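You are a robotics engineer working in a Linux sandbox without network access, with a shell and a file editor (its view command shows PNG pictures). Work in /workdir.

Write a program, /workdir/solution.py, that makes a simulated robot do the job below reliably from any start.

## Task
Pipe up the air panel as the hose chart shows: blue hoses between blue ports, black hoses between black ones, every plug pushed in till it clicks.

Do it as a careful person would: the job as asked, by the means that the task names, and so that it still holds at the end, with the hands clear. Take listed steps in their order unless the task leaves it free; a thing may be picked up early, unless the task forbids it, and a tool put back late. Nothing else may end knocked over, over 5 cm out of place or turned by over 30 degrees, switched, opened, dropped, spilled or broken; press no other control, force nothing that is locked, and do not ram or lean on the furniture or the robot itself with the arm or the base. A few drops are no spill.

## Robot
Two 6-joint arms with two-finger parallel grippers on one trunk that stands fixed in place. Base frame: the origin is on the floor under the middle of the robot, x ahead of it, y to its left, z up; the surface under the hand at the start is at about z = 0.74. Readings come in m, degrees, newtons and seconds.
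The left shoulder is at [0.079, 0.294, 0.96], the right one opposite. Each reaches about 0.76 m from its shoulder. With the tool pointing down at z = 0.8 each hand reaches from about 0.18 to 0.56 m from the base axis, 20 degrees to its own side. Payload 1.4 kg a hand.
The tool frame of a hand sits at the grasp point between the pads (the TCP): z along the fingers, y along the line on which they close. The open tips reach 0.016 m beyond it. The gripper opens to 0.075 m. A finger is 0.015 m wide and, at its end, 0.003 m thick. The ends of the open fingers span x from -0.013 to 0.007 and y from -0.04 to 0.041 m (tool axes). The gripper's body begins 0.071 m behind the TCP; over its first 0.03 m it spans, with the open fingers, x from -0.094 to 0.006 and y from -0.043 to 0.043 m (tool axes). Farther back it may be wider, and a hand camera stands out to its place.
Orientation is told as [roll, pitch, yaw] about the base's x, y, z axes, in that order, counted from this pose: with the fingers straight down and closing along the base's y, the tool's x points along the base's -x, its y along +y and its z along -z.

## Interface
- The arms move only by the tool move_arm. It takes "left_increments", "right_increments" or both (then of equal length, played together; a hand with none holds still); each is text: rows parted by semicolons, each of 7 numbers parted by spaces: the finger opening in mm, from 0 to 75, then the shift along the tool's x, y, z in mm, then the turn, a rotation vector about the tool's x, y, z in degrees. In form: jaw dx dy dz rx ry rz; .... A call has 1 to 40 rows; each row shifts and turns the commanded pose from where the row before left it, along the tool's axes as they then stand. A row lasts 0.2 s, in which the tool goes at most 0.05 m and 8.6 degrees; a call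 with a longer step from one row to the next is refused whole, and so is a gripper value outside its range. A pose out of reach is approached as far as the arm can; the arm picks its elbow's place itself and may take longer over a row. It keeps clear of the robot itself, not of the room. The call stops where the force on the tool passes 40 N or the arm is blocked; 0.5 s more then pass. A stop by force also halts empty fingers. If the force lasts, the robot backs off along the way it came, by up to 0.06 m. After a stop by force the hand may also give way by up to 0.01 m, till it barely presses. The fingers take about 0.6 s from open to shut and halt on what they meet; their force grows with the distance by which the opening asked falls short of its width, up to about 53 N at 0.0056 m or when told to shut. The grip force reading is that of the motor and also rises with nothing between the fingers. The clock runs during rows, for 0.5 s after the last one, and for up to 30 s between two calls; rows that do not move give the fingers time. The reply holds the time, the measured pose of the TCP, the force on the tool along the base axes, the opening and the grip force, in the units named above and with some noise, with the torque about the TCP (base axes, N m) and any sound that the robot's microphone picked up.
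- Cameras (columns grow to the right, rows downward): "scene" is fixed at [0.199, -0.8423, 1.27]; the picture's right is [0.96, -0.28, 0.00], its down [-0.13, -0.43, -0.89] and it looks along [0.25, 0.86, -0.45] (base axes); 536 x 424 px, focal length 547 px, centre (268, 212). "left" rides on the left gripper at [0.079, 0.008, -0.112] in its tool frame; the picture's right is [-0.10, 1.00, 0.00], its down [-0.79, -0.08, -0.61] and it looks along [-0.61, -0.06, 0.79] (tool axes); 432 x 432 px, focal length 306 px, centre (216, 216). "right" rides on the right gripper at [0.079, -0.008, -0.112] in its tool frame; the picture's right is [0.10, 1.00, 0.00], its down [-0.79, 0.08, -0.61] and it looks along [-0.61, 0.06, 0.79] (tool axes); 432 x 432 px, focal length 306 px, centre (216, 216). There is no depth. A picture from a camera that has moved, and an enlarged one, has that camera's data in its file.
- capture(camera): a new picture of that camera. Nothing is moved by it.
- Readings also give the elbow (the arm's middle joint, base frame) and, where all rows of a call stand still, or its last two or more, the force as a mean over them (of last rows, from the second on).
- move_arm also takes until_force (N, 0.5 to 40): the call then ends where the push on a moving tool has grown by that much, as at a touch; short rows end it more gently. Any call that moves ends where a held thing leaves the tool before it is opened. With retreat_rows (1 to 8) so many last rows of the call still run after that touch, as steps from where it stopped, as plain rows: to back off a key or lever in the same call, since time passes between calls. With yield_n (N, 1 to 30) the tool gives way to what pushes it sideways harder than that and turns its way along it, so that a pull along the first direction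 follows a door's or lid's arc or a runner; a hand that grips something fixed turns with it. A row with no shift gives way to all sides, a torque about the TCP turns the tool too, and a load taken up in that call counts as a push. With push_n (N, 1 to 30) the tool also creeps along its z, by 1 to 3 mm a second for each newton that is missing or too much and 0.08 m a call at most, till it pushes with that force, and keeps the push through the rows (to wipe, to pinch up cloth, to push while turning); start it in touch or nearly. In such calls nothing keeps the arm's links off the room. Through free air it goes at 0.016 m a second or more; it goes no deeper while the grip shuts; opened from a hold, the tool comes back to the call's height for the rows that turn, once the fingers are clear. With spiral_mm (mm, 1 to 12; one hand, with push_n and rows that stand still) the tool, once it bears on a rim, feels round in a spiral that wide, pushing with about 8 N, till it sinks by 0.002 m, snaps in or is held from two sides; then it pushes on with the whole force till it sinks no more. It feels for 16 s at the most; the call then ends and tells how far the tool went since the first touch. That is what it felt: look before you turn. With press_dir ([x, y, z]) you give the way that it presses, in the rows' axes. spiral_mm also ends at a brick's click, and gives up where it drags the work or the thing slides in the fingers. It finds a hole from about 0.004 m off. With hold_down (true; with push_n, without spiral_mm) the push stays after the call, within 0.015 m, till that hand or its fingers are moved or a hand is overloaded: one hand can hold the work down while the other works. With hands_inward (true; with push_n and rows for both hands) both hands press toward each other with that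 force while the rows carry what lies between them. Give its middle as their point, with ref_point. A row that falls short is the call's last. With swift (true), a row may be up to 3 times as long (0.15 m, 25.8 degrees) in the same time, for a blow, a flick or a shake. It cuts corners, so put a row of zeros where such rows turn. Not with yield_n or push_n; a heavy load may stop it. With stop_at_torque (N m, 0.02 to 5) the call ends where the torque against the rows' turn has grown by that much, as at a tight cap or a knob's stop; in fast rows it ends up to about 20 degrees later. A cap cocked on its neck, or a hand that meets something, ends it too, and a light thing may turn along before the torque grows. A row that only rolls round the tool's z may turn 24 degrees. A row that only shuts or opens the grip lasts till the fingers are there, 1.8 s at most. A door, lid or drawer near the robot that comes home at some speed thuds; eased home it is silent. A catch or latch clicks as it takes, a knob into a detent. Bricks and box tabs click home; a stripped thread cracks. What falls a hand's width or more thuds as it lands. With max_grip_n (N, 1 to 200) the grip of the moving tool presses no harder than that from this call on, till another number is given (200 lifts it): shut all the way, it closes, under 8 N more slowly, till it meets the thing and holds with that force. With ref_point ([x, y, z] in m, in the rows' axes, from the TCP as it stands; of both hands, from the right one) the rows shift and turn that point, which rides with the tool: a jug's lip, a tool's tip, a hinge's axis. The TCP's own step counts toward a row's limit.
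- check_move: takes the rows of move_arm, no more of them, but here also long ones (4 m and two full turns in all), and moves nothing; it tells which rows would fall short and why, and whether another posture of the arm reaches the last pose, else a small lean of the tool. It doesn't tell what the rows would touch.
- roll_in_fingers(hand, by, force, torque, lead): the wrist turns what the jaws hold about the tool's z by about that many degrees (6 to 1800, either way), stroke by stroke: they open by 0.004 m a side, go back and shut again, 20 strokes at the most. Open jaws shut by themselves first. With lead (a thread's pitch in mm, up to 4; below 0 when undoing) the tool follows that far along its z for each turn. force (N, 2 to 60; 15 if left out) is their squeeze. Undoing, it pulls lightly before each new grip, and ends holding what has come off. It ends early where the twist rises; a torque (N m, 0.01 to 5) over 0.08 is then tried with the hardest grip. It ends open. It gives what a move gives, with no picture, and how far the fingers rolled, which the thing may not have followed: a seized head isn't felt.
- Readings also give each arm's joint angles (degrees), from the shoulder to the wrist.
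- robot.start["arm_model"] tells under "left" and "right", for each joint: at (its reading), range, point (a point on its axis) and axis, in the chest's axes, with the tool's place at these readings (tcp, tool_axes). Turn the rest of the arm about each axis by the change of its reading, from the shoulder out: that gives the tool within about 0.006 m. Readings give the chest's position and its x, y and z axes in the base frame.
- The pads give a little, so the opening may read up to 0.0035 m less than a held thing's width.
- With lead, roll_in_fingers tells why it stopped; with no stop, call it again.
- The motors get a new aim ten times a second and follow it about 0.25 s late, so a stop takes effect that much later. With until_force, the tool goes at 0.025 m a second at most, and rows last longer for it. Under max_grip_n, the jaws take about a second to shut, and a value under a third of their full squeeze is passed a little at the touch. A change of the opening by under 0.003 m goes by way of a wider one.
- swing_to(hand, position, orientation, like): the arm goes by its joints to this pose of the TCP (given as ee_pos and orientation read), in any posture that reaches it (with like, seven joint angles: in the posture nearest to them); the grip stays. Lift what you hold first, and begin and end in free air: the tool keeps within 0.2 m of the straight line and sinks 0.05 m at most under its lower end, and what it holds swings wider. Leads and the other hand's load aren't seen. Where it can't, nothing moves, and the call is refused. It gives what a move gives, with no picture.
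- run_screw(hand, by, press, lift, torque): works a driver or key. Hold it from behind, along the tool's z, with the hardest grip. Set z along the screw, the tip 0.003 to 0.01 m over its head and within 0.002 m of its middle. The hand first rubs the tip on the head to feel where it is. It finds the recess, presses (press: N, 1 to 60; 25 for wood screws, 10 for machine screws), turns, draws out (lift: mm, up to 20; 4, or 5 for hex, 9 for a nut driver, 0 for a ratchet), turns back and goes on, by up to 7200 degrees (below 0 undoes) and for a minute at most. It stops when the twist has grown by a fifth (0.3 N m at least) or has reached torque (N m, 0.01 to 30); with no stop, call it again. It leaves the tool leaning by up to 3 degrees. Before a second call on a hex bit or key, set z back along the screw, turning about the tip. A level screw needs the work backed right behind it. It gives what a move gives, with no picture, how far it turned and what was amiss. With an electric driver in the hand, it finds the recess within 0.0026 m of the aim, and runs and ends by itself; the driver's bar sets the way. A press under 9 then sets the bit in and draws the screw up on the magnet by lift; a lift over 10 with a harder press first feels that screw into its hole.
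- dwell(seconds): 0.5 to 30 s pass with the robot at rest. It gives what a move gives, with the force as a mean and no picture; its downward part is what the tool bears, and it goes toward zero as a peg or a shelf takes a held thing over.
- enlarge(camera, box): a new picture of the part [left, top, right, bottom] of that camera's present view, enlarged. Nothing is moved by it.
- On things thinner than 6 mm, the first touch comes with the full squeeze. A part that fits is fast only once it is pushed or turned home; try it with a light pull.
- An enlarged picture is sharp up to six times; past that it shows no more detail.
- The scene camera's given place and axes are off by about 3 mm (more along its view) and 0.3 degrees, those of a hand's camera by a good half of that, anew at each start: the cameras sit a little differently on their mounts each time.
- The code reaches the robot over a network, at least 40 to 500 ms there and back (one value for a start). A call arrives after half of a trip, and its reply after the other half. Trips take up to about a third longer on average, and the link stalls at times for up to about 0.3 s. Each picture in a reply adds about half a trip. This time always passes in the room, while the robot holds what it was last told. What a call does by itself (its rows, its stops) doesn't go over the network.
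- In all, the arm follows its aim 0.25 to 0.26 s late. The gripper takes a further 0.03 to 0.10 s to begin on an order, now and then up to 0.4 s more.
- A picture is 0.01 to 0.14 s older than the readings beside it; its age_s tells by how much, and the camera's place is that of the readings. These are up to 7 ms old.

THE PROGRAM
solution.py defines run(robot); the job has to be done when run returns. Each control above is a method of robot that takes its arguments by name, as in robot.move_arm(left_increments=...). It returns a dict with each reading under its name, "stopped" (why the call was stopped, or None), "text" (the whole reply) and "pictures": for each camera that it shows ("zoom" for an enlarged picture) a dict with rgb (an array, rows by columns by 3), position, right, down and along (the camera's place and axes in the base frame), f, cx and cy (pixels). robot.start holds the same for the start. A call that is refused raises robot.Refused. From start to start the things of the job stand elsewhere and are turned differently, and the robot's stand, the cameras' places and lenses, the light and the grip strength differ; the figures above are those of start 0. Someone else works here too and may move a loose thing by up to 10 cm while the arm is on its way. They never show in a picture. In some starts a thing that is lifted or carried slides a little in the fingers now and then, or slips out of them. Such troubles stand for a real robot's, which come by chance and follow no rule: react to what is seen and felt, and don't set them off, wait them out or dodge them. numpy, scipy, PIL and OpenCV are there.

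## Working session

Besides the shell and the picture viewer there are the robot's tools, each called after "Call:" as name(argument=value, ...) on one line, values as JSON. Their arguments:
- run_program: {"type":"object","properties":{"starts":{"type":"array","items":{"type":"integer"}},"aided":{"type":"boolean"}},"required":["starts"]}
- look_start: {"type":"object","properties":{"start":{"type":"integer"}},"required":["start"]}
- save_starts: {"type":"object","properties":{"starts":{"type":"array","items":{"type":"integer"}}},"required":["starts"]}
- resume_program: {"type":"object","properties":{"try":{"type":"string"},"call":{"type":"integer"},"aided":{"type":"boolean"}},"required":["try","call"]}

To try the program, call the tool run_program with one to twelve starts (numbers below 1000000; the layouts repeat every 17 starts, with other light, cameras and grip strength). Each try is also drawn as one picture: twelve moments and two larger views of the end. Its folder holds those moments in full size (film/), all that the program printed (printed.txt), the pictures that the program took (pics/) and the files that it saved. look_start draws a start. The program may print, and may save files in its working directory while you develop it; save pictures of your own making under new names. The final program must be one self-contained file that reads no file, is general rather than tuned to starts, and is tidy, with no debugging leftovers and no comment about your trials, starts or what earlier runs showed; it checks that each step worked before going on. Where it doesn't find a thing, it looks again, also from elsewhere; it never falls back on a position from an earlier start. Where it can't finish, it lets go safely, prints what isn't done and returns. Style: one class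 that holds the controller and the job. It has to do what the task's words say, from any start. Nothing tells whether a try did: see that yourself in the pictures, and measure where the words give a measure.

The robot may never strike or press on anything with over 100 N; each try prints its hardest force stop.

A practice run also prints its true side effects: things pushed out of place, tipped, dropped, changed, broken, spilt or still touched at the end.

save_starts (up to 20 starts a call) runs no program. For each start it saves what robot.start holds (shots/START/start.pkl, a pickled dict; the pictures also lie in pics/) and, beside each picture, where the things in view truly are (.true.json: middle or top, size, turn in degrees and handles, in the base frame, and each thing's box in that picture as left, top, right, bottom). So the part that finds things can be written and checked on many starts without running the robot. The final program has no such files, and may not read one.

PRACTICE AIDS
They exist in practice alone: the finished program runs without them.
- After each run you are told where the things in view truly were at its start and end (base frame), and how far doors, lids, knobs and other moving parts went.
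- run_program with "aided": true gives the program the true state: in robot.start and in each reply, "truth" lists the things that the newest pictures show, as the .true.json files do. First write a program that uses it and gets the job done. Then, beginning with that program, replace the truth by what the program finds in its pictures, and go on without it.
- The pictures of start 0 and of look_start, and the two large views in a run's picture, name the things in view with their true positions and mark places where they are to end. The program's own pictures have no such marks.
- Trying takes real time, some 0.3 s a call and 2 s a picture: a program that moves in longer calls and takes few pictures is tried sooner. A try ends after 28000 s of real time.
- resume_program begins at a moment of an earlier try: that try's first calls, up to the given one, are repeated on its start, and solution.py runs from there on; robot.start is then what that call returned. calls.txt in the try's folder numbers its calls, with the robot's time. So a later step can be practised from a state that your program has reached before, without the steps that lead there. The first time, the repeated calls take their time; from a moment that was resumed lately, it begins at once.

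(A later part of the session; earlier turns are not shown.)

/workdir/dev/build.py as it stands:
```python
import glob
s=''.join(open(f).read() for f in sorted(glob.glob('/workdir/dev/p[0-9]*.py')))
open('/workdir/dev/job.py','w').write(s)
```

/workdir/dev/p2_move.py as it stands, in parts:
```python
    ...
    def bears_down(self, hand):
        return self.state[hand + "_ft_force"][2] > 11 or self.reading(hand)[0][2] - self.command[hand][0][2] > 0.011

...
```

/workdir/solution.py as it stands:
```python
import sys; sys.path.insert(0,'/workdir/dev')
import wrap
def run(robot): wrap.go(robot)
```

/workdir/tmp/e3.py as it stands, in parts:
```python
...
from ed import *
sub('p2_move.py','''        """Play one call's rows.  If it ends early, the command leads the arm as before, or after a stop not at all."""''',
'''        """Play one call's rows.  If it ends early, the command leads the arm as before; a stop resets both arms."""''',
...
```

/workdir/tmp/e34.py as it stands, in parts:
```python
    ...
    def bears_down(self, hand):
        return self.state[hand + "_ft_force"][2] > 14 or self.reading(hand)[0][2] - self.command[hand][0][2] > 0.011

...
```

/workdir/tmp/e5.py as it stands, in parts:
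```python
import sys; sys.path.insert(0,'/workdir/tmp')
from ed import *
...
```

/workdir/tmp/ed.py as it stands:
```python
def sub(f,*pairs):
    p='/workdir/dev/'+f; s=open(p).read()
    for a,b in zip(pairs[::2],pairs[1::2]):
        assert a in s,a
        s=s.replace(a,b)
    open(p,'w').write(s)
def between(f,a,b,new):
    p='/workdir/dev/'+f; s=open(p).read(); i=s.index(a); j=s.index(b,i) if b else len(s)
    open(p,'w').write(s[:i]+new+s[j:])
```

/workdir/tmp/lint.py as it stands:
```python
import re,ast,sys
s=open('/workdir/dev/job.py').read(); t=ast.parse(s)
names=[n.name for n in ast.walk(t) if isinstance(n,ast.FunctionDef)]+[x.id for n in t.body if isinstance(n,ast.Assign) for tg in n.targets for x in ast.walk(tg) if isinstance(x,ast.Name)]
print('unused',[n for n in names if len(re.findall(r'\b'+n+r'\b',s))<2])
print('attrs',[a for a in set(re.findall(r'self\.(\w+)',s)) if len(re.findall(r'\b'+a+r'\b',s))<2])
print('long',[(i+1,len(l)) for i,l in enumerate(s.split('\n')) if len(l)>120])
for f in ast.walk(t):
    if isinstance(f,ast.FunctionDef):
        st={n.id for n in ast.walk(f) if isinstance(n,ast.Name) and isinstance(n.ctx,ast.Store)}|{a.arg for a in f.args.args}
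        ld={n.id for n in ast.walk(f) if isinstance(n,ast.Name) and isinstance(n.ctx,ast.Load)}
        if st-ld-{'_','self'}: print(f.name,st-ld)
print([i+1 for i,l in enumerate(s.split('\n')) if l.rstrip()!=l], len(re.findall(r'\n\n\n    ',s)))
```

```bash
cd /workdir; python3 - <<'E'
import sys; sys.path.insert(0,'/workdir/tmp')
from ed import *
sub('p2_move.py','["_ft_force"][2] > 18'.replace('["','[hand + "'),'[hand + "_ft_force"][2] > 14')
E
python3 dev/build.py; python3 tmp/lint.py; cat dev/p1_kin.py dev/p3_vis.py
```

```text
unused ['__init__']
attrs []
long []
[] 0
    # ---------------------------------------------------------------- kinematics

    @staticmethod
    def read_arm(model, chest):
        moving = [k for k, (low, high) in enumerate(model["range"]) if high > low]
        left, _, right = np.linalg.svd(np.array(model["tool_axes"]).T)
        return {"moving": moving, "at": np.radians(model["at"])[moving], "range": np.radians(model["range"])[moving],
                "points": np.array(model["point"])[moving] + chest, "axes": unit(np.array(model["axis"])[moving]),
                "tcp": np.array(model["tcp"]) + chest, "tool": left @ right}

    def chain(self, hand, joints):
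        """The tool's place and axes, and each joint's, as the motors reckon them."""
        arm = self.arms[hand]
        change = np.asarray(joints) - arm["at"]
        steps = turn(change[..., None] * arm["axes"])
        rotation, shift, points, axes = np.eye(3) + 0 * steps[..., 0, :, :], 0.0, [], []
        for k, (point, axis) in enumerate(zip(arm["points"], arm["axes"])):
            points.append(rotation @ point + shift)
            axes.append(rotation @ axis)
            rotation = rotation @ steps[..., k, :, :]
            shift = points[-1] - rotation @ point
        return rotation @ arm["tcp"] + shift, rotation @ arm["tool"], np.stack(points, -2), np.stack(axes, -2)

    def true_chain(self, hand, joints):
        """The same with the calibrated errors of the joints and of the arm's foot."""
        error, foot = self.errors[self.SLOTS[hand]], self.arms[hand]["points"][0]
        place, tool, points, axes = self.chain(hand, joints + error[:6])
        tip = turn(error[15:18])
        shift = foot + error[12:15] - tip @ foot
        return place @ tip.T + shift, tip @ tool, points @ tip.T + shift, axes @ tip.T

    def solve(self, hand, place, tool):
        """The joint readings for true poses, and how many degrees they keep from the arm's limits."""
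        arm, error = self.arms[hand], self.errors[self.SLOTS[hand]]
        points, axes, tip = arm["points"], arm["axes"], turn(error[15:18])
        place, rotation = (place - points[0] - error[12:15]) @ tip + points[0], tip.T @ tool @ arm["tool"].T

        def swing(axis, a, b):
            return np.arctan2(np.cross(a, b) @ axis, np.sum(a * b, -1) - (a @ axis) * (b @ axis))

        wrist0 = points[4] + axes[4] * ((points[5] - points[4]) @ axes[4])
        wrist = place + rotation @ (wrist0 - arm["tcp"])
        yaw = swing(axes[0], np.cross(axes[1], UP), wrist - points[0])
        back = turn(-yaw[..., None] * axes[0])
        wrist, rotation = apply(back, wrist - points[0]) + points[0], back @ rotation
        pitch = swing(axes[1], axes[5], rotation @ axes[5])
        bend = turn(pitch[..., None] * axes[1])
        span = wrist - bend @ (wrist0 - points[3]) - points[1]
        upper, fore = points[2] - points[1], points[3] - points[2]
        a, b, c = np.linalg.norm(upper), np.linalg.norm(fore), np.linalg.norm(span, axis=-1)
        cosine = (c * c - a * a - b * b) / (2 * a * b)
        fold = np.arccos(np.clip(cosine, -1, 1))
        shoulder = swing(axes[1], upper, span) - np.arctan2(b * np.sin(fold), a + b * np.cos(fold))
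        elbow = fold - swing(axes[1], upper, fore)
        rest = np.swapaxes(bend, -1, -2) @ rotation
        change = np.stack([yaw, shoulder, elbow, pitch - shoulder - elbow, swing(axes[4], axes[5], rest @ axes[5]),
                           swing(axes[5], axes[4] @ rest, axes[4])], -1)
        middle = arm["range"].mean(1)
        joints = (arm["at"] + change - error[:6] - middle + np.pi) % (2 * np.pi) - np.pi + middle
        margin = np.degrees(np.minimum(joints - arm["range"][:, 0], arm["range"][:, 1] - joints).min(-1))
        return joints, np.where(cosine > 1, -90.0, np.minimum(margin, np.degrees(fold) - 8))

    def joints(self, hand):
        return np.radians(self.state[hand + "_joint angles"])[self.arms[hand]["moving"]]

    def reading(self, hand):
        angles = Rotation.from_euler("xyz", self.state[hand + "_orientation"], degrees=True)
        return np.array(self.state[hand + "_ee_pos"]), angles.as_matrix() @ tool_axes(0, 0)

    def corrected(self, hand, joints, place, axes):
        """Where something truly is that rides on the tool and is read at this place."""
        read, true = self.chain(hand, joints), self.true_chain(hand, joints)
        change = true[1] @ read[1].T
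        return true[0] + change @ (place - read[0]), change @ axes

    def pose(self, hand):
        return self.corrected(hand, self.joints(hand), *self.reading(hand))
    # ---------------------------------------------------------------- pictures

    def calibrated(self, camera, picture, joints=None):
        """A picture with the place and axes that its camera truly had."""
        view = {"rgb": picture["rgb"].astype(np.float32), "f": picture["f"], "position": np.array(picture["position"]),
                "centre": np.array([picture["cx"], picture["cy"]]), "camera": camera, "picture": picture,
                "axes": np.column_stack([picture[name] for name in ("right", "down", "along")]), "joints": joints}
        error = self.errors[self.SLOTS[camera]]
        if camera == "scene":
            return shifted(view, error)
        view["joints"] = self.joints(camera) if joints is None else joints
        view["position"], view["axes"] = self.corrected(camera, view["joints"], view["position"], view["axes"])
        tool = self.true_chain(camera, view["joints"])[1]
        return shifted(view, np.r_[tool @ error[6:9], tool @ error[9:12]])

    def capture(self, camera):
        return self.calibrated(camera, self.call("capture", camera=camera)["pictures"][camera])

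    def lens(self, camera):
        """The present view of a camera, without taking a picture."""
        start = self.robot.start["pictures"][camera]
        if camera == "scene":
            return self.calibrated(camera, start)
        (place, tool), (place0, tool0) = self.reading(camera), self.first_reading[camera]
        change = tool @ tool0.T
        moved = {name: change @ start[name] for name in ("right", "down", "along")}
        return self.calibrated(camera, dict(start, position=place + change @ (start["position"] - place0), **moved))

    def close_up(self, camera, point, radius):
        view = self.lens(camera)
        size = np.array(view["rgb"].shape[1::-1])
        half = view["f"] * radius / np.linalg.norm(point - view["position"])
        half = np.clip(half / size[1], 1 / 12, 0.49) * size
        middle = np.clip(project(view, point), half, size - half)
        box = [int(round(v)) for v in (*(middle - half), *(middle + half))]
        return self.calibrated(camera, self.call("enlarge", camera=camera, box=box)["pictures"]["zoom"])

    # ---------------------------------------------------------------- the panel and the calibration

    def ports(self, panel=None):
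        panel = self.panel if panel is None else panel
        return PORTS @ turn(panel[3] * UP).T + panel[:3]

    @property
    def panel(self):
        return self.panel_guess + self.errors[:4]

    @property
    def table(self):
        return self.panel[2] - PORT_HEIGHT

    def search_panel(self, view, reach, step):
        """The panel's pose that puts the most blue on its blue ports, and how well it does (0 to 1)."""
        blur = 0.003 * view["f"] / np.linalg.norm(self.panel[:3] - view["position"])
        blue = cv2.GaussianBlur(tint(view["rgb"], "blue"), (0, 0), blur)
        x, y, yaw = grid(np.arange(-reach, reach, step), np.arange(-reach, reach, step), np.arange(-9, 10, 1.5))
        yaw = yaw + np.degrees(self.panel[3])
        origin, score = self.panel[:3] + np.column_stack([x, y, 0 * x]), 0
        for k, (along, across, _) in enumerate(PORTS):
            collars = origin + along * level(yaw) + across * level(yaw + 90) - COLLAR_DEPTH * UP
            found = sample(blue, project(view, collars))
            score = score + (-0.5 * found if k % 2 else np.sqrt(found))
        best = np.argmax(score)
        return np.r_[origin[best], np.radians(yaw[best])], score[best] / 6

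    @staticmethod
    def port_middle(view, point, blue, reach, least=0.55):
        """The pixel at which a port's top is centred near this point, or None if it matches less than that."""
        cell = 0.25 * MM
        n, m = int((0.007 + reach) / cell), int((0.0066 if blue else 0.0058) / cell)
        x, y = np.meshgrid(*[np.arange(-n, n + 1) * cell] * 2, indexing="ij")
        pixels = project(view, point + np.stack([x, y, 0 * x], -1))
        if not inside(view, pixels[n, n], 6):
            return None
        patch = sample(view["rgb"], pixels)
        patch = patch[..., 2] - patch[..., 0] if blue else patch.mean(2)
        radius = np.hypot(x, y)[n - m:n + m + 1, n - m:n + m + 1]
        model = radius > RING_RADIUS if blue else np.abs(radius - RING_RADIUS) < 0.0004
        cells = np.linalg.inv(np.column_stack([pixels[n + 1, n], pixels[n, n + 1]]) - pixels[n, n][:, None])
        offsets = np.stack(np.meshgrid(*[np.arange(-15, 16)] * 2, indexing="ij"), -1)
        blur = np.exp(-0.5 * np.sum(offsets @ np.linalg.inv(0.64 * cells @ cells.T + 0.6 * np.eye(2)) * offsets, -1))
        model = cv2.filter2D(model.astype(np.float32), -1, blur / blur.sum(), borderType=cv2.BORDER_REPLICATE)
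        match = cv2.matchTemplate(np.ascontiguousarray(patch), model, cv2.TM_CCOEFF_NORMED,
                                  mask=(radius <= m * cell).astype(np.float32))
        match = np.nan_to_num(match, nan=0, posinf=0, neginf=0)
        i, j = np.unravel_index(match.argmax(), match.shape)
        if min(i, j) == 0 or max(i, j) == len(match) - 1 or not max(least, 0.7 * blue) < match[i, j] <= 1:
            return None
        peak = [0.5 * (a - c) / (a - 2 * b + c - 1e-9) for a, b, c in (match[i - 1:i + 2, j], match[i, j - 1:j + 2])]
        return project(view, point + cell * np.array([i + peak[0] + m - n, j + peak[1] + m - n, 0]))

    def sight_ports(self, view):
        """Keep the ports that this picture shows for the calibration; tell whether they were enough."""
        points, fitted = self.ports(self.search_panel(view, 0.05, 0.003)[0]), view
        for reach, wanted in ((0.009, range(0, 12, 2)), (0.004, range(12)), (0.0015, range(12))):
            seen = {k: self.port_middle(fitted, points[k], k % 2 == 0, reach) for k in wanted}
            index = np.array([k for k in seen if seen[k] is not None])
            if len(index) < 3:
                return False
            pixels = np.array([seen[k] for k in index])

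            def misfit(twist):
                gaps = project(shifted(view, twist), points[index]) - pixels
                return np.r_[gaps.ravel() / 0.4, twist[:3] / 0.02, twist[3:] / 0.06]

            fitted = shifted(view, least_squares(misfit, np.zeros(6), loss="soft_l1", x_scale=0.01).x)
        good = np.linalg.norm(project(fitted, points[index]) - pixels, axis=1) < 1.0
        if good.sum() < 5:
            return False
        self.sightings.append((view["camera"], view["picture"], view["joints"], index[good], pixels[good]))
        self.fit_errors()
        return True

    def fit_errors(self):
        """Gauss-Newton over the panel's pose and the errors of the arms and the cameras."""
        arm = np.repeat([0.04, 0.04, 0.0015, 0.003, 0.003, 0.005], 3)
        spread = np.r_[0.05, 0.05, 0.002, 0.05, [0.003] * 3, [0.005] * 3, arm, arm]
        play = np.repeat([0.0005, 0.002], 3)
        for _ in range(4):
            normal, pull = np.diag(spread ** -2), -self.errors / spread ** 2
            for camera, picture, joints, index, pixels in self.sightings:
                view, points = self.calibrated(camera, picture, joints), self.ports()[index]
                expected = project(view, points)
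                by_point = np.stack([(project(view, points + 1e-5 * e) - expected) / 1e-5 for e in np.eye(3)], -1)
                by_twist = np.cross(by_point, (points - view["position"])[:, None])
                by_twist = np.concatenate([-by_point, by_twist], -1).reshape(-1, 6)
                slope = np.zeros((len(by_twist), len(spread)))
                slope[:, :3] = by_point.reshape(-1, 3)
                slope[:, 3] = apply(by_point, np.cross(UP, points - self.panel[:3])).ravel()
                slope[:, self.SLOTS[camera]] = by_twist @ self.camera_twists(view)
                weight = np.linalg.inv(0.3 ** 2 * np.eye(len(slope)) + (by_twist * play ** 2) @ by_twist.T)
                normal += slope.T @ weight @ slope
                pull += slope.T @ weight @ (pixels - expected).ravel()
            self.errors += np.linalg.solve(normal, pull)

    def camera_twists(self, view):
        """How each calibrated error shifts and turns this view's camera."""
        if view["camera"] == "scene":
            return np.eye(6)
        _, tool, points, axes = self.true_chain(view["camera"], view["joints"])
        levers, none, eye = view["position"] - points, np.zeros((3, 3)), np.eye(3)
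        return np.block([[np.cross(axes, levers).T, tool, none, eye, np.cross(eye, levers[0]).T],
                         [axes.T, none, tool, none, eye]])

    # ---------------------------------------------------------------- outlines of plugs and ports

    @staticmethod
    def outline(view, origin, axis, sides, arcs):
        """Points and tangents on the edges of a turned part, given by depth behind its origin and radius.

        An arc's angles count from the side that faces the camera; where it has a facing (+1: along the
        axis), the half is taken that stands against the background.
        """
        toward = unit(view["position"] - origin)
        across = unit(np.cross(axis, toward))
        near = np.cross(across, axis)
        points, tangents = [], []
        for depths, radius in sides:
            for sign in (-1, 1):
                points.append(origin - np.outer(depths, axis) + sign * radius * across)
                tangents.append(np.tile(axis, (len(depths), 1)))
        for depth, radius, angles, facing in arcs:
            middle, angles = origin - depth * axis, np.radians(angles)[:, None]
            half = -near if facing * (view["position"] - middle) @ axis > 0 else near
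            points.append(middle + radius * (np.cos(angles) * half + np.sin(angles) * across))
            tangents.append(np.cos(angles) * across - np.sin(angles) * half)
        return np.vstack(points), np.vstack(tangents)

    def fit_outline(self, view, origin, axis, shape, frame, spread, reach, ridges=0):
        """Move a part till its outline lies on the picture's edges; its last points may be bright lines.

        spread says how far it may shift and turn along the axes of frame.  Gives the origin, the axis
        and the share of the outline that found an edge.
        """
        def placed(x):
            return origin + frame @ (spread[:3] * x[:3]), turn(frame @ (spread[3:] * x[3:])) @ axis

        def pixels(x):
            return project(view, self.outline(view, *placed(x), *shape)[0])

        x, scale = np.zeros(6), view["f"] / np.linalg.norm(origin - view["position"])
        for width in np.maximum(scale * reach * np.array([1, 0.7, 0.5, 0.3, 0.2, 0.2]), 2.5):
            points, tangents = self.outline(view, *placed(x), *shape)
            at = project(view, points)
            normals = unit(project(view, points + 1e-4 * tangents) - at) @ [[0, 1], [-1, 0]]
            offsets, trust = self.find_edges(view, at, normals, width, ridges)
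            slope = np.stack([np.sum((pixels(x + 1e-3 * e) - at) * normals, 1) / 1e-3 for e in np.eye(6)], 1)
            step = np.zeros(6)
            for tolerance in np.maximum(width * np.array([0.8, 0.4, 0.2, 0.15]), 0.8):
                weight = trust / (1 + ((offsets - slope @ step) / tolerance) ** 2) ** 2
                normal = slope.T * weight @ slope + np.eye(6)
                step = np.linalg.solve(normal, slope.T @ (weight * offsets) - x)
            x += step
        return (*placed(x), np.mean((trust > 0.25) & (np.abs(offsets - slope @ step) < 1.5)))

    @staticmethod
    def find_edges(view, at, normals, width, ridges):
        steps = np.arange(-width - 4, width + 4.1, 0.5)
        lines = at[:, None] + normals[:, None] * steps[:, None]
        along = normals[:, None] @ [[0, 1], [-1, 0]]
        profile = np.mean([sample(view["rgb"], lines + k * along) for k in (-1.5, -0.5, 0.5, 1.5)], 0)
        strength = np.linalg.norm(gaussian_filter1d(profile, 2, axis=1, order=1), axis=2)
        if ridges:
            strength[-ridges:] = np.maximum(-6 * gaussian_filter1d(profile[-ridges:, :, 0], 3, axis=1, order=2), 0)
        peaks = (strength >= np.roll(strength, 1, 1)) & (strength > np.roll(strength, -1, 1)) & (abs(steps) <= width)
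        merit = peaks * np.sqrt(strength) * np.exp(-0.7 * (steps / width) ** 2)
        rows, best = np.arange(len(at)), np.clip(merit.argmax(1), 1, len(steps) - 2)
        a, b, c = (strength[rows, best + k] for k in (-1, 0, 1))
        offsets = steps[best] + 0.5 * np.clip(0.5 * (a - c) / (a - 2 * b + c - 1e-9), -1, 1)
        return offsets, np.clip((b - 0.8) / 4, 0, 1) * peaks[rows, best] * inside(view, at, width + 4)

    def fit_plug(self, view, tip, axis, frame, spread, held=False):
        shoulder = np.r_[-70:-34:7, 35:71:7]
        sides = [(np.linspace(0.0025, 0.0095, 8), TIP_RADIUS),
                 (np.linspace(0.012, 0.0165, 7) if held else np.linspace(0.0125, 0.034, 14), BODY_RADIUS)]
        arcs = [(0, 0.0018, np.r_[-30:31:15], 1), (TIP_LENGTH, BODY_RADIUS, shoulder, 1),
                (BODY_END, 0.0058, np.r_[-72:-53:9, 54:73:9], -1)]
        if (view["position"] - tip) @ axis < -TIP_LENGTH:
            arcs.append((TIP_LENGTH, BODY_RADIUS, np.r_[-20:21:8], 1))
        return self.fit_outline(view, tip, axis, (sides, arcs), frame, np.asarray(spread), 0.002)

    def fit_port(self, view, point):
        """The middle of a port's top from a close-up, or None."""
        ring = np.r_[0:360:15]
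        shape = ([(np.linspace(0.001, 0.0034, 5), COLLAR_RADIUS), (np.linspace(0.0068, 0.0095, 4), NECK_RADIUS)],
                 [(0, COLLAR_RADIUS - 0.0004, np.r_[-60:61:12], 1), (0, RING_RADIUS, ring, 0)])
        best = 0.38, None
        for u, v in sorted(zip(*grid(np.arange(-9, 10, 3), np.arange(-4, 5, 2))), key=np.linalg.norm):
            found, _, share = self.fit_outline(view, point + view["axes"] @ [u * MM, v * MM, 0], UP, shape, np.eye(3),
                                               np.repeat([0.003, 0], 3), 0.002, len(ring))
            best = max(best, (share - 12 * np.linalg.norm(found - point), found), key=lambda fit: fit[0])
            if best[0] > 0.68:
                break
        return best[1]

    @staticmethod
    def best_plugs(view, colour, guesses, least, judge):
        """The best of each set of guessed tips and axes, where the picture's colours suit a plug; best first.

        judge weighs how much brass the tip shows against how clearly the plug's shape stands out.
        """
        def mean(image, depths, offsets):
            depth, offset = (MM * values[:, None, None] for values in grid(depths, offsets))
            return sample(image, project(view, tips - depth * axes + offset * across)).mean(0)

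        brass, body, found = tint(view["rgb"], "brass"), tint(view["rgb"], colour), []
        at_tip, at_body = (2, 5, 8), (13, 18, 23, 28, 34)
        for tips, axes in guesses:
            across = unit(np.cross(axes, view["position"] - tips))
            shape = mean(body, (39, 42), (-1, 1)) * (1 - mean(body * (1 - brass), (-2, *at_tip), (0,)))
            clear = [1 - mean(body, (20, 30, 40, 46, 52), (9 * side, 13 * side)) for side in (-1, 1)]
            shape *= np.max(clear, 0) * (1 + np.min(clear, 0)) / 2 * inside(view, project(view, tips + 0.005 * axes))
            outer = mean(brass, (-2.5, 14), (0,)) + mean(brass, at_tip, (-4.5, 4.5)) + mean(body, (3, 7), (-5.5, 5.5))
            likeness = judge(np.minimum(1.2 * mean(brass, at_tip, (-1.8, 0, 1.8)), 1), shape)
            likeness *= mean(body, at_body, (-5, -2.5, 2.5, 5))
            likeness *= 1 - 0.25 * np.minimum(outer, 2) - 0.4 * mean(body, at_body, (-8.5, 8.5))
            best = np.argmax(likeness)
            found.append((likeness[best], tips[best], axes[best]))
        plugs = []
        for likeness, tip, axis in sorted(found, key=lambda plug: -plug[0]):
            middles = [other - GRIP_AT * way for other, way in plugs]
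            if likeness > least and all(np.linalg.norm(tip - GRIP_AT * axis - middle) > 0.01 for middle in middles):
                plugs.append((tip, axis))
        return plugs

    def table_map(self, view, colour, height):
        """Cells a millimetre apart at this height over the table, and how much of the colour each shows."""
        x, y = np.meshgrid(*[np.arange(-0.3, 0.3, MM)] * 2)
        cells = on_plane(view, view["centre"], (self.table + height) * UP) + np.stack([x, y, 0 * x], -1)
        return cells, sample(tint(view["rgb"], colour), project(view, cells))

    def hose_bends(self, view, colour):
        """Places where a hose lies free on the table, as (how sharply it bends, point, heading)."""
        def mean(lengths, offsets):
            length, offset = (MM * values[:, None, None, None] for values in grid(lengths, offsets))
            places = points[:, None] + length * level(ways) + offset * level(ways + 90)
            return sample(image, project(view, places)).mean(0)

        (cells, body), image = self.table_map(view, colour, HOSE_RADIUS), tint(view["rgb"], colour)
        points, ways = cells[body - cv2.GaussianBlur(body, (0, 0), 6) > 0.4][::9], np.arange(0, 180, 10)
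        pixels = project(view, points)
        points = points[past_fingers(view, pixels) & inside(view, pixels, 20) & (self.room(points + 0.04 * UP) > 0.035)]
        if not len(points):
            return []
        free = mean((-7, -3, 3, 7), (0,)) - 3 * mean((-7, 0, 7), (-16, -10, -5.5, 5.5, 10, 16))
        straight = np.take_along_axis(mean((-24, -18, 18, 24), (-1, 1)), free.argmax(1)[:, None], 1)[:, 0]
        bends = zip(free.max(1) - straight, points, ways[free.argmax(1)])
        return list(itertools.compress(bends, free.max(1) > 0.55))

    def follow_hose(self, view, colour, tip, axis):
        """The points and headings along a lying hose from its plug into its bend, three to a millimetre."""
        image = cv2.morphologyEx(tint(view["rgb"], colour), cv2.MORPH_CLOSE, np.ones((5, 5)))
        ahead, offset = (MM * values[:, None, None] for values in grid(np.arange(0, 15, 2), (-3, -1.3, 0, 1.3, 3)))
        point, way, track = np.r_[(tip - 0.06 * axis)[:2], self.table + HOSE_RADIUS], heading(-axis), []
        for _ in range(58):
            aside, bend = grid(np.linspace(-0.6, 0.6, 9) if track else np.arange(-7, 7, 0.5), np.arange(-16, 17, 2))
            starts = point + MM * aside[:, None] * level(way + 90)
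            pixels = project(view, starts + ahead * level(way + bend) + offset * level(way + bend + 90))
            fit = np.mean(sample(image, pixels) * np.where(abs(offset[..., 0]) < HOSE_RADIUS, 5 / 3, -0.5), 0)
            k = np.argmax(fit - (bend / 60) ** 2)
            way += bend[k]
            track += [[*(starts[k] + step * MM / 3 * level(way)), way] for step in range(9)]
            point = starts[k] + 3 * MM * level(way)
            if fit[k] < 0.45:
                break
        track = gaussian_filter1d(track, 7, axis=0, mode="nearest")
        return track[:, :3], track[:, 3]

    @staticmethod
    def crossed_over(view, colour, points, ways):
        """Whether the shading along a hose breaks where another one meets it from both sides."""
        offsets = np.arange(-15, 16)[:, None, None] * MM / 3
        strip = sample(view["rgb"], project(view, points + offsets * level(ways + 90)))
        change = gaussian_filter1d(np.log(strip[11:20].mean(2) + 5), 2, axis=1, order=1)
        change = np.sqrt(gaussian_filter1d(np.mean(change ** 2, 0), 5))
        beside = cv2.dilate(tint(strip, colour), np.ones((3, 61)))
        return np.max(change * np.minimum(beside[3], beside[-4])) > 3.5 * np.median(change)

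    def lying_plugs(self, view, colour):
        """The tips and axes of the plugs that a picture shows lying on the table."""
        cells, body = self.table_map(view, colour, BODY_RADIUS)
        thick = cv2.GaussianBlur(body, (0, 0), 5) - cv2.GaussianBlur(body, (0, 0), 12)
        peaks = (thick > 0.25) & (thick == cv2.dilate(thick, np.ones((9, 9))))
        guesses = []
        for seeds, depths in ((cells[peaks][np.argsort(-thick[peaks])], np.arange(18, 33, 1.5)),
                              (on_plane(view, brass_spots(view), cells[0, 0]), (4, 5.5, 7))):
            back, aside, way = grid(depths, (-1, 0, 1), np.arange(0, 360, 4))
            offsets = MM * (back[:, None] * level(way) + aside[:, None] * level(way + 90))
            guesses += [(seed + offsets, level(way)) for seed in seeds[self.room(seeds) > 0.002][:30]]
        return self.best_plugs(view, colour, guesses, 0.42, lambda brass, shape: brass + 0.65 * (1 - brass) * shape)

    def plug_near(self, view, colour, tip, axis, reach, tilt, held=False):
        """The fit of a hanging or held plug within this reach and tilt of a guess, or None."""
        middle, guesses = tip - axis * TIP_LENGTH / 2 - view["position"], []
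        far, spin, aside = grid(np.linspace(-reach, reach, 9), np.radians(np.arange(-tilt, tilt + 1, 2)), [-MM, 0, MM])
        for ray in rays(view, brass_spots(view)):
            if np.linalg.norm(np.cross(ray, middle)) < reach:
                points = view["position"] + np.outer(ray @ middle + far, ray) + np.outer(aside, np.cross(ray, axis))
                axes = turn(np.outer(spin, ray)) @ axis
                guesses.append((points + axes * TIP_LENGTH / 2, axes))
        judge = (lambda brass, shape: brass) if reach < 0.05 else (lambda brass, shape: np.sqrt(brass) * shape)
        for rough_tip, rough_axis in self.best_plugs(view, colour, guesses[:25], 0.2 if held else 0.3, judge):
            ray = unit(rough_tip - view["position"])
            across = unit(np.cross(rough_axis, ray))
            frame = np.column_stack([across, np.cross(ray, across), ray])
            spread = [0.002, 0.002, reach / 2, np.radians(tilt) / 4, 0, 0.05]
            if held:
                rough_tip = view["position"] + ray * (ray @ (tip - view["position"]))
            fit = self.fit_plug(view, rough_tip, rough_axis, frame, spread, held)
            if fit[2] > 0.4:
                return fit
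        return None
```

```bash
cd /workdir && python3 dev/build.py && python3 tmp/lint.py; cp dev/job.py solution.py && wc -l solution.py && head -60 solution.py
```

```text
unused ['__init__']
attrs []
long []
[] 0
1569 solution.py
"""Pipe up the air panel as its hose chart shows.

The arms first calibrate themselves on the panel's ports and read the chart.  For each hose one
hand takes a plug from the table and lifts it till the other plug hangs free; the other hand takes
that one in the air.  Then each hand guides its plug into its port by camera and pushes it home.
"""
import collections
import itertools

import cv2
import numpy as np
from scipy.ndimage import gaussian_filter1d
from scipy.optimize import least_squares
from scipy.spatial.transform import Rotation

MM = 0.001
UP = np.array([0.0, 0.0, 1.0])
HANDS = ("left", "right")
SIDE = {"left": 1, "right": -1}
OTHER = {"left": "right", "right": "left"}
COLOURS = ("blue", "black")

# The ports from the middle of the valve row: valves 1 to 3, then the cylinders, blue before black.
PORTS = MM * np.array([[0, 85, 0], [0, 51, 0], [0, 17, 0], [0, -17, 0], [0, -51, 0], [0, -85, 0],
                       [80, 105, 0], [125, 105, 0], [80, 0, 0], [125, 0, 0], [80, -105, 0], [125, -105, 0]])
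PORT_NAMES = [f"{part} {colour}" for part in ("VALVE 1", "VALVE 2", "VALVE 3", "STOPPER", "FEED", "EJECT")
              for colour in COLOURS]
PORT_HEIGHT = 0.0555
RING_RADIUS, COLLAR_RADIUS, COLLAR_DEPTH, NECK_RADIUS = 0.00385, 0.0092, 0.0043, 0.0079

# The same ports as dots on the chart: to the left of its middle, and up from its lower edge.
CHART_DOTS = MM * np.array([[110, 55], [66, 55], [22, 55], [-22, 55], [-66, 55], [-110, 55],
                            [135, 179], [135, 214], [0, 179], [0, 214], [-135, 179], [-135, 214]])
CHART_HALF_WIDTH, CHART_HEIGHT, CHART_LEAN = 0.215, 0.305, np.radians(30)
CHART_JOG = 0.036       # a black line leaves its cylinder's dot sideways by this much

# A plug, measured back from the end of its brass tip.
TIP_RADIUS, TIP_LENGTH, BODY_RADIUS, BODY_END, PLUG_LENGTH = 0.003, 0.011, 0.0065, 0.037, 0.044
GRIP_AT = 0.026
HOSE_LENGTH, HOSE_RADIUS, HOSE_BEND = 0.354, 0.002, 0.032
HOSE_SPAN = 0.31        # the farthest that a hose's two plugs are taken apart
ARCH_FOOT, ARCH_TOP = 0.06, 0.21        # a fitted hose bends from this far over its ports and stays under that

# The joints: how stiff their motors hold (N m a radian), and how far an aim leads before friction lets go.
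STIFFNESS = np.array([300, 420, 250, 28, 15, 15])
STICK = np.radians([0.03, 0.2, 0.08, 0.45, 0.5, 0.45])

# The hand, in its tool frame.
PAD = np.array([0.0, 0.0, 0.012])
CAMERA = np.array([0.079, 0.0, -0.112])
CLEAR_VIEW = np.array([-0.36, 0.0, 0.933])      # where the camera looks past the fingers
PICK_LEAN = 38          # a plug taken with this lean stands upright when the hand leans 52 the other way
TAKE_LEAN = -60         # flat enough for a hanging hose to pass the gripper's body
SWINGS = np.arange(-36, 49, 12)         # the angles by which a plug may have swung in the fingers
FAIR_GRASP = 0.5        # under this merit a hose is rather laid out anew than taken as it lies
WAIT_HEIGHT = 0.05      # a plug waits this far over its port
HOVER = 0.04            # the hand looks at a lying plug from this far over its grasp
HANG_HEIGHT = 0.16      # a hanging plug is taken this far over the table
# Where a hand looks for lying plugs, from the middle of the valve row: ahead, and to its own side.
SURVEY_SPOTS = ((0, 0.22), (0.17, 0.2), (-0.08, 0.12), (0.19, 0.13), (0, 0.33), (0.2, 0.32), (-0.08, 0.02))
```

Call:
run_program(starts=[6800,6801,6802,6803,6804,6805])

```text
start 6800: the program ran to its end; ended at 959 s after 523 calls; force stops 0; side effects: none; picture: runs/048_start6800/film.png
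truly, at the start (base frame, m): blue air hose middle [0.416, 0.358, 0.744]; blue hose plug middle [0.385, 0.253, 0.746], turned -6.0 degrees; blue hose plug middle [0.423, 0.247, 0.746], turned -3.0 degrees; black air hose middle [0.295, -0.293, 0.742]; black hose plug middle [0.316, -0.184, 0.746], turned -22.0 degrees; black hose plug middle [0.353, -0.199, 0.746], turned -22.0 degrees; blue air hose middle [0.448, 0.381, 0.744]; blue hose plug middle [0.467, 0.271, 0.747], turned 9.0 degrees; blue hose plug middle [0.505, 0.286, 0.746], turned 22.0 degrees; black air hose middle [0.466, -0.336, 0.743]; black hose plug middle [0.46, -0.226, 0.746], turned -6.0 degrees; black hose plug middle [0.5, -0.231, 0.746], turned -4.0 degrees; blue air hose middle [0.669, 0.365, 0.743]; blue hose plug middle [0.592, 0.285, 0.746], turned 142.0 degrees; blue hose plug middle [0.625, 0.263, 0.746], turned 144.0 degrees; black air hose middle [0.634, -0.319, 0.743]
truly, at the end (base frame, m): blue air hose middle [0.52, 0.088, 0.892]; blue hose plug middle [0.45, 0.116, 0.807], turned 139.0 degrees; blue hose plug middle [0.53, 0.03, 0.807], turned 167.0 degrees; black air hose middle [0.544, 0.006, 0.888]; black hose plug middle [0.575, -0.075, 0.807], turned 61.0 degrees; black hose plug middle [0.449, 0.013, 0.807], turned 9.0 degrees; blue air hose middle [0.521, -0.002, 0.901]; blue hose plug middle [0.45, 0.047, 0.807], turned 169.0 degrees; blue hose plug middle [0.53, -0.075, 0.808], turned -180.0 degrees; black air hose middle [0.539, 0.119, 0.836]; black hose plug middle [0.575, 0.031, 0.808], turned 54.0 degrees; black hose plug middle [0.45, 0.081, 0.807], turned -1.0 degrees; blue air hose middle [0.497, 0.051, 0.907]; blue hose plug middle [0.53, 0.135, 0.807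], turned 113.0 degrees; blue hose plug middle [0.45, -0.021, 0.807], turned 143.0 degrees; black air hose middle [0.523, 0.048, 0.896]
STOPPER blue: the left hand caught no hose
All twelve plugs have clicked in.

start 6801: the program ran to its end; ended at 891 s after 497 calls; force stops 0; side effects: none; picture: runs/048_start6801/film.png
truly, at the start (base frame, m): blue air hose middle [0.308, 0.235, 0.743]; blue hose plug middle [0.274, 0.129, 0.746], turned 168.0 degrees; blue hose plug middle [0.313, 0.124, 0.746], turned 170.0 degrees; black air hose middle [0.32, -0.349, 0.743]; black hose plug middle [0.263, -0.253, 0.746], turned 22.0 degrees; black hose plug middle [0.301, -0.239, 0.746], turned 24.0 degrees; blue air hose middle [0.42, 0.265, 0.743]; blue hose plug middle [0.424, 0.154, 0.746], turned -173.0 degrees; blue hose plug middle [0.463, 0.163, 0.746], turned -170.0 degrees; black air hose middle [0.408, -0.375, 0.743]; black hose plug middle [0.411, -0.264, 0.746], turned -10.0 degrees; black hose plug middle [0.45, -0.273, 0.746], turned -8.0 degrees; blue air hose middle [0.563, 0.25, 0.743]; blue hose plug middle [0.515, 0.15, 0.746], turned 160.0 degrees; blue hose plug middle [0.554, 0.14, 0.746], turned 163.0 degrees; black air hose middle [0.603, -0.372, 0.743]
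truly, at the end (base frame, m): blue air hose middle [0.48, -0.021, 0.891]; blue hose plug middle [0.4, 0.015, 0.807], turned 133.0 degrees; blue hose plug middle [0.48, -0.07, 0.807], turned 145.0 degrees; black air hose middle [0.487, -0.098, 0.896]; black hose plug middle [0.525, -0.175, 0.807], turned 49.0 degrees; black hose plug middle [0.399, -0.087, 0.807], turned 32.0 degrees; blue air hose middle [0.452, -0.055, 0.906]; blue hose plug middle [0.48, 0.035, 0.807], turned 130.0 degrees; blue hose plug middle [0.4, -0.121, 0.807], turned 154.0 degrees; black air hose middle [0.491, 0.018, 0.843]; black hose plug middle [0.525, -0.069, 0.807], turned 53.0 degrees; black hose plug middle [0.4, -0.019, 0.807], turned 28.0 degrees; blue air hose middle [0.468, -0.098, 0.902]; blue hose plug middle [0.399, -0.053, 0.807], turned 172.0 degrees; blue hose plug middle [0.48, -0.175, 0.807], turned -174.0 degrees; black air hose middle [0.472, -0.047, 0.897]
All twelve plugs have clicked in.

start 6802: the program ran to its end; ended at 910 s after 481 calls; force stops 0; side effects: none; picture: runs/048_start6802/film.png
truly, at the start (base frame, m): blue air hose middle [0.314, 0.281, 0.743]; blue hose plug middle [0.358, 0.18, 0.746], turned -146.0 degrees; blue hose plug middle [0.391, 0.202, 0.746], turned -147.0 degrees; black air hose middle [0.395, -0.355, 0.743]; black hose plug middle [0.378, -0.246, 0.746], turned 0.0 degrees; black hose plug middle [0.418, -0.247, 0.746], turned 2.0 degrees; blue air hose middle [0.508, 0.303, 0.743]; blue hose plug middle [0.468, 0.2, 0.746], turned 165.0 degrees; blue hose plug middle [0.507, 0.192, 0.746], turned 167.0 degrees; black air hose middle [0.508, -0.369, 0.743]; black hose plug middle [0.457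, -0.271, 0.746], turned 19.0 degrees; black hose plug middle [0.495, -0.259, 0.746], turned 21.0 degrees; blue air hose middle [0.607, 0.313, 0.743]; blue hose plug middle [0.578, 0.206, 0.746], turned 170.0 degrees; blue hose plug middle [0.618, 0.203, 0.746], turned 173.0 degrees; black air hose middle [0.565, -0.331, 0.743]
truly, at the end (base frame, m): blue air hose middle [0.513, -0.005, 0.903]; blue hose plug middle [0.53, 0.085, 0.807], turned 138.0 degrees; blue hose plug middle [0.45, -0.071, 0.807], turned 167.0 degrees; black air hose middle [0.544, 0.066, 0.84]; black hose plug middle [0.575, -0.019, 0.808], turned 53.0 degrees; black hose plug middle [0.45, 0.031, 0.808], turned -9.0 degrees; blue air hose middle [0.511, 0.025, 0.907]; blue hose plug middle [0.45, 0.065, 0.807], turned 137.0 degrees; blue hose plug middle [0.53, -0.02, 0.807], turned 151.0 degrees; black air hose middle [0.522, -0.014, 0.896]; black hose plug middle [0.45, -0.105, 0.808], turned 42.0 degrees; black hose plug middle [0.574, 0.085, 0.807], turned -7.0 degrees; blue air hose middle [0.518, -0.052, 0.903]; blue hose plug middle [0.45, -0.003, 0.807], turned 178.0 degrees; blue hose plug middle [0.53, -0.125, 0.807], turned -153.0 degrees; black air hose middle [0.538, -0.052, 0.899]
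All twelve plugs have clicked in.

start 6803: the program ran to its end; ended at 1420 s after 821 calls; force stops 0; side effects: none; picture: runs/048_start6803/film.png
truly, at the start (base frame, m): blue air hose middle [0.455, 0.21, 0.743]; blue hose plug middle [0.357, 0.156, 0.746], turned 131.0 degrees; blue hose plug middle [0.414, 0.098, 0.746], turned 149.0 degrees; black air hose middle [0.395, -0.479, 0.743]; black hose plug middle [0.388, -0.369, 0.746], turned -5.0 degrees; black hose plug middle [0.427, -0.373, 0.746], turned -3.0 degrees; blue air hose middle [0.507, 0.231, 0.746]; blue hose plug middle [0.486, 0.123, 0.746], turned 167.0 degrees; blue hose plug middle [0.511, 0.126, 0.747], turned -154.0 degrees; black air hose middle [0.477, -0.431, 0.743]; black hose plug middle [0.469, -0.321, 0.746], turned -4.0 degrees; black hose plug middle [0.508, -0.325, 0.746], turned -2.0 degrees; blue air hose middle [0.685, 0.146, 0.743]; blue hose plug middle [0.662, 0.037, 0.746], turned 174.0 degrees; blue hose plug middle [0.702, 0.036, 0.746], turned 176.0 degrees; black air hose middle [0.668, -0.453, 0.743]
truly, at the end (base frame, m): blue air hose middle [0.543, -0.057, 0.869]; blue hose plug middle [0.45, -0.035, 0.808], turned 123.0 degrees; blue hose plug middle [0.53, -0.12, 0.807], turned 159.0 degrees; black air hose middle [0.55, -0.135, 0.875]; black hose plug middle [0.575, -0.225, 0.807], turned 50.0 degrees; black hose plug middle [0.45, -0.137, 0.807], turned 29.0 degrees; blue air hose middle [0.536, -0.148, 0.887]; blue hose plug middle [0.45, -0.103, 0.807], turned -170.0 degrees; blue hose plug middle [0.53, -0.225, 0.807], turned 165.0 degrees; black air hose middle [0.543, -0.032, 0.839]; black hose plug middle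 [0.575, -0.119, 0.807], turned 52.0 degrees; black hose plug middle [0.45, -0.069, 0.807], turned 11.0 degrees; blue air hose middle [0.522, -0.109, 0.896]; blue hose plug middle [0.53, -0.015, 0.807], turned 138.0 degrees; blue hose plug middle [0.45, -0.171, 0.807], turned -175.0 degrees; black air hose middle [0.494, -0.062, 0.848]
EJECT blue: the plug doesn't click into EJECT blue
STOPPER black: the plug isn't where it was
STOPPER black: the plug isn't where it was
STOPPER black: the plug isn't where it was
STOPPER black: the right hand caught no hose
STOPPER black: the right hand caught no hose
STOPPER black: the right hand caught no hose
STOPPER blue: the left hand caught no hose
All twelve plugs have clicked in.

start 6804: the program ran to its end; ended at 919 s after 545 calls; force stops 0; side effects: none; picture: runs/048_start6804/film.png
truly, at the start (base frame, m): blue air hose middle [0.286, 0.124, 0.743]; blue hose plug middle [0.263, 0.016, 0.746], turned 174.0 degrees; blue hose plug middle [0.303, 0.015, 0.746], turned 176.0 degrees; black air hose middle [0.328, -0.435, 0.743]; black hose plug middle [0.33, -0.325, 0.746], turned -10.0 degrees; black hose plug middle [0.37, -0.333, 0.746], turned -8.0 degrees; blue air hose middle [0.385, 0.239, 0.743]; blue hose plug middle [0.381, 0.129, 0.746], turned -176.0 degrees; blue hose plug middle [0.421, 0.135, 0.746], turned -174.0 degrees; black air hose middle [0.481, -0.47, 0.743]; black hose plug middle [0.421, -0.376, 0.746], turned 24.0 degrees; black hose plug middle [0.458, -0.361, 0.746], turned 26.0 degrees; blue air hose middle [0.487, 0.208, 0.743]; blue hose plug middle [0.511, 0.1, 0.746], turned -162.0 degrees; blue hose plug middle [0.548, 0.116, 0.746], turned -159.0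 degrees; black air hose middle [0.575, -0.476, 0.743]
truly, at the end (base frame, m): blue air hose middle [0.452, -0.102, 0.906]; blue hose plug middle [0.48, -0.015, 0.807], turned 130.0 degrees; blue hose plug middle [0.4, -0.171, 0.808], turned 135.0 degrees; black air hose middle [0.493, -0.032, 0.849]; black hose plug middle [0.525, -0.119, 0.808], turned 43.0 degrees; black hose plug middle [0.4, -0.069, 0.807], turned 26.0 degrees; blue air hose middle [0.455, -0.077, 0.908]; blue hose plug middle [0.4, -0.035, 0.807], turned 128.0 degrees; blue hose plug middle [0.48, -0.12, 0.807], turned 143.0 degrees; black air hose middle [0.49, -0.149, 0.895]; black hose plug middle [0.525, -0.225, 0.807], turned 37.0 degrees; black hose plug middle [0.4, -0.137, 0.807], turned 54.0 degrees; blue air hose middle [0.466, -0.155, 0.904]; blue hose plug middle [0.4, -0.103, 0.808], turned 177.0 degrees; blue hose plug middle [0.48, -0.225, 0.807], turned 176.0 degrees; black air hose middle [0.473, -0.1, 0.897]
STOPPER black: a move was stopped in row 8 (right hand): the held thing left the tool; the commanded pose is now the measured one
STOPPER black: the right hand holds no plug (opening 0.0 mm)
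All twelve plugs have clicked in.

start 6805: the program ran to its end; ended at 1078 s after 548 calls; force stops 0; side effects: none; picture: runs/048_start6805/film.png
truly, at the start (base frame, m): blue air hose middle [0.312, 0.273, 0.743]; blue hose plug middle [0.32, 0.162, 0.746], turned -169.0 degrees; blue hose plug middle [0.359, 0.172, 0.746], turned -167.0 degrees; black air hose middle [0.326, -0.268, 0.743]; black hose plug middle [0.308, -0.158, 0.746], turned 0.0 degrees; black hose plug middle [0.348, -0.159, 0.746], turned 3.0 degrees; blue air hose middle [0.418, 0.308, 0.743]; blue hose plug middle [0.434, 0.198, 0.746], turned -165.0 degrees; blue hose plug middle [0.472, 0.211, 0.746], turned -163.0 degrees; black air hose middle [0.466, -0.344, 0.743]; black hose plug middle [0.475, -0.233, 0.746], turned -13.0 degrees; black hose plug middle [0.514, -0.243, 0.746], turned -11.0 degrees; blue air hose middle [0.646, 0.188, 0.743]; blue hose plug middle [0.662, 0.078, 0.746], turned -166.0 degrees; blue hose plug middle [0.7, 0.091, 0.746], turned -164.0 degrees; black air hose middle [0.601, -0.344, 0.743]
truly, at the end (base frame, m): blue air hose middle [0.523, -0.05, 0.9]; blue hose plug middle [0.45, -0.003, 0.807], turned 171.0 degrees; blue hose plug middle [0.53, -0.125, 0.807], turned -152.0 degrees; black air hose middle [0.526, -0.015, 0.895]; black hose plug middle [0.45, -0.105, 0.807], turned 50.0 degrees; black hose plug middle [0.575, 0.085, 0.807], turned -14.0 degrees; blue air hose middle [0.541, 0.055, 0.821]; blue hose plug middle [0.45, 0.065, 0.807], turned 171.0 degrees; blue hose plug middle [0.53, -0.02, 0.808], turned 150.0 degrees; black air hose middle [0.544, 0.06, 0.828]; black hose plug middle [0.575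, -0.02, 0.807], turned 47.0 degrees; black hose plug middle [0.45, 0.031, 0.807], turned 1.0 degrees; blue air hose middle [0.514, -0.005, 0.901]; blue hose plug middle [0.45, -0.071, 0.807], turned -15.0 degrees; blue hose plug middle [0.53, 0.085, 0.807], turned -43.0 degrees; black air hose middle [0.542, -0.044, 0.891]
FEED blue: a move was stopped in row 24 (left hand): the held thing left the tool; the commanded pose is now the measured one
FEED blue: the left hand holds no plug (opening 0.4 mm)
STOPPER blue: the left hand caught no hose
All twelve plugs have clicked in.
```

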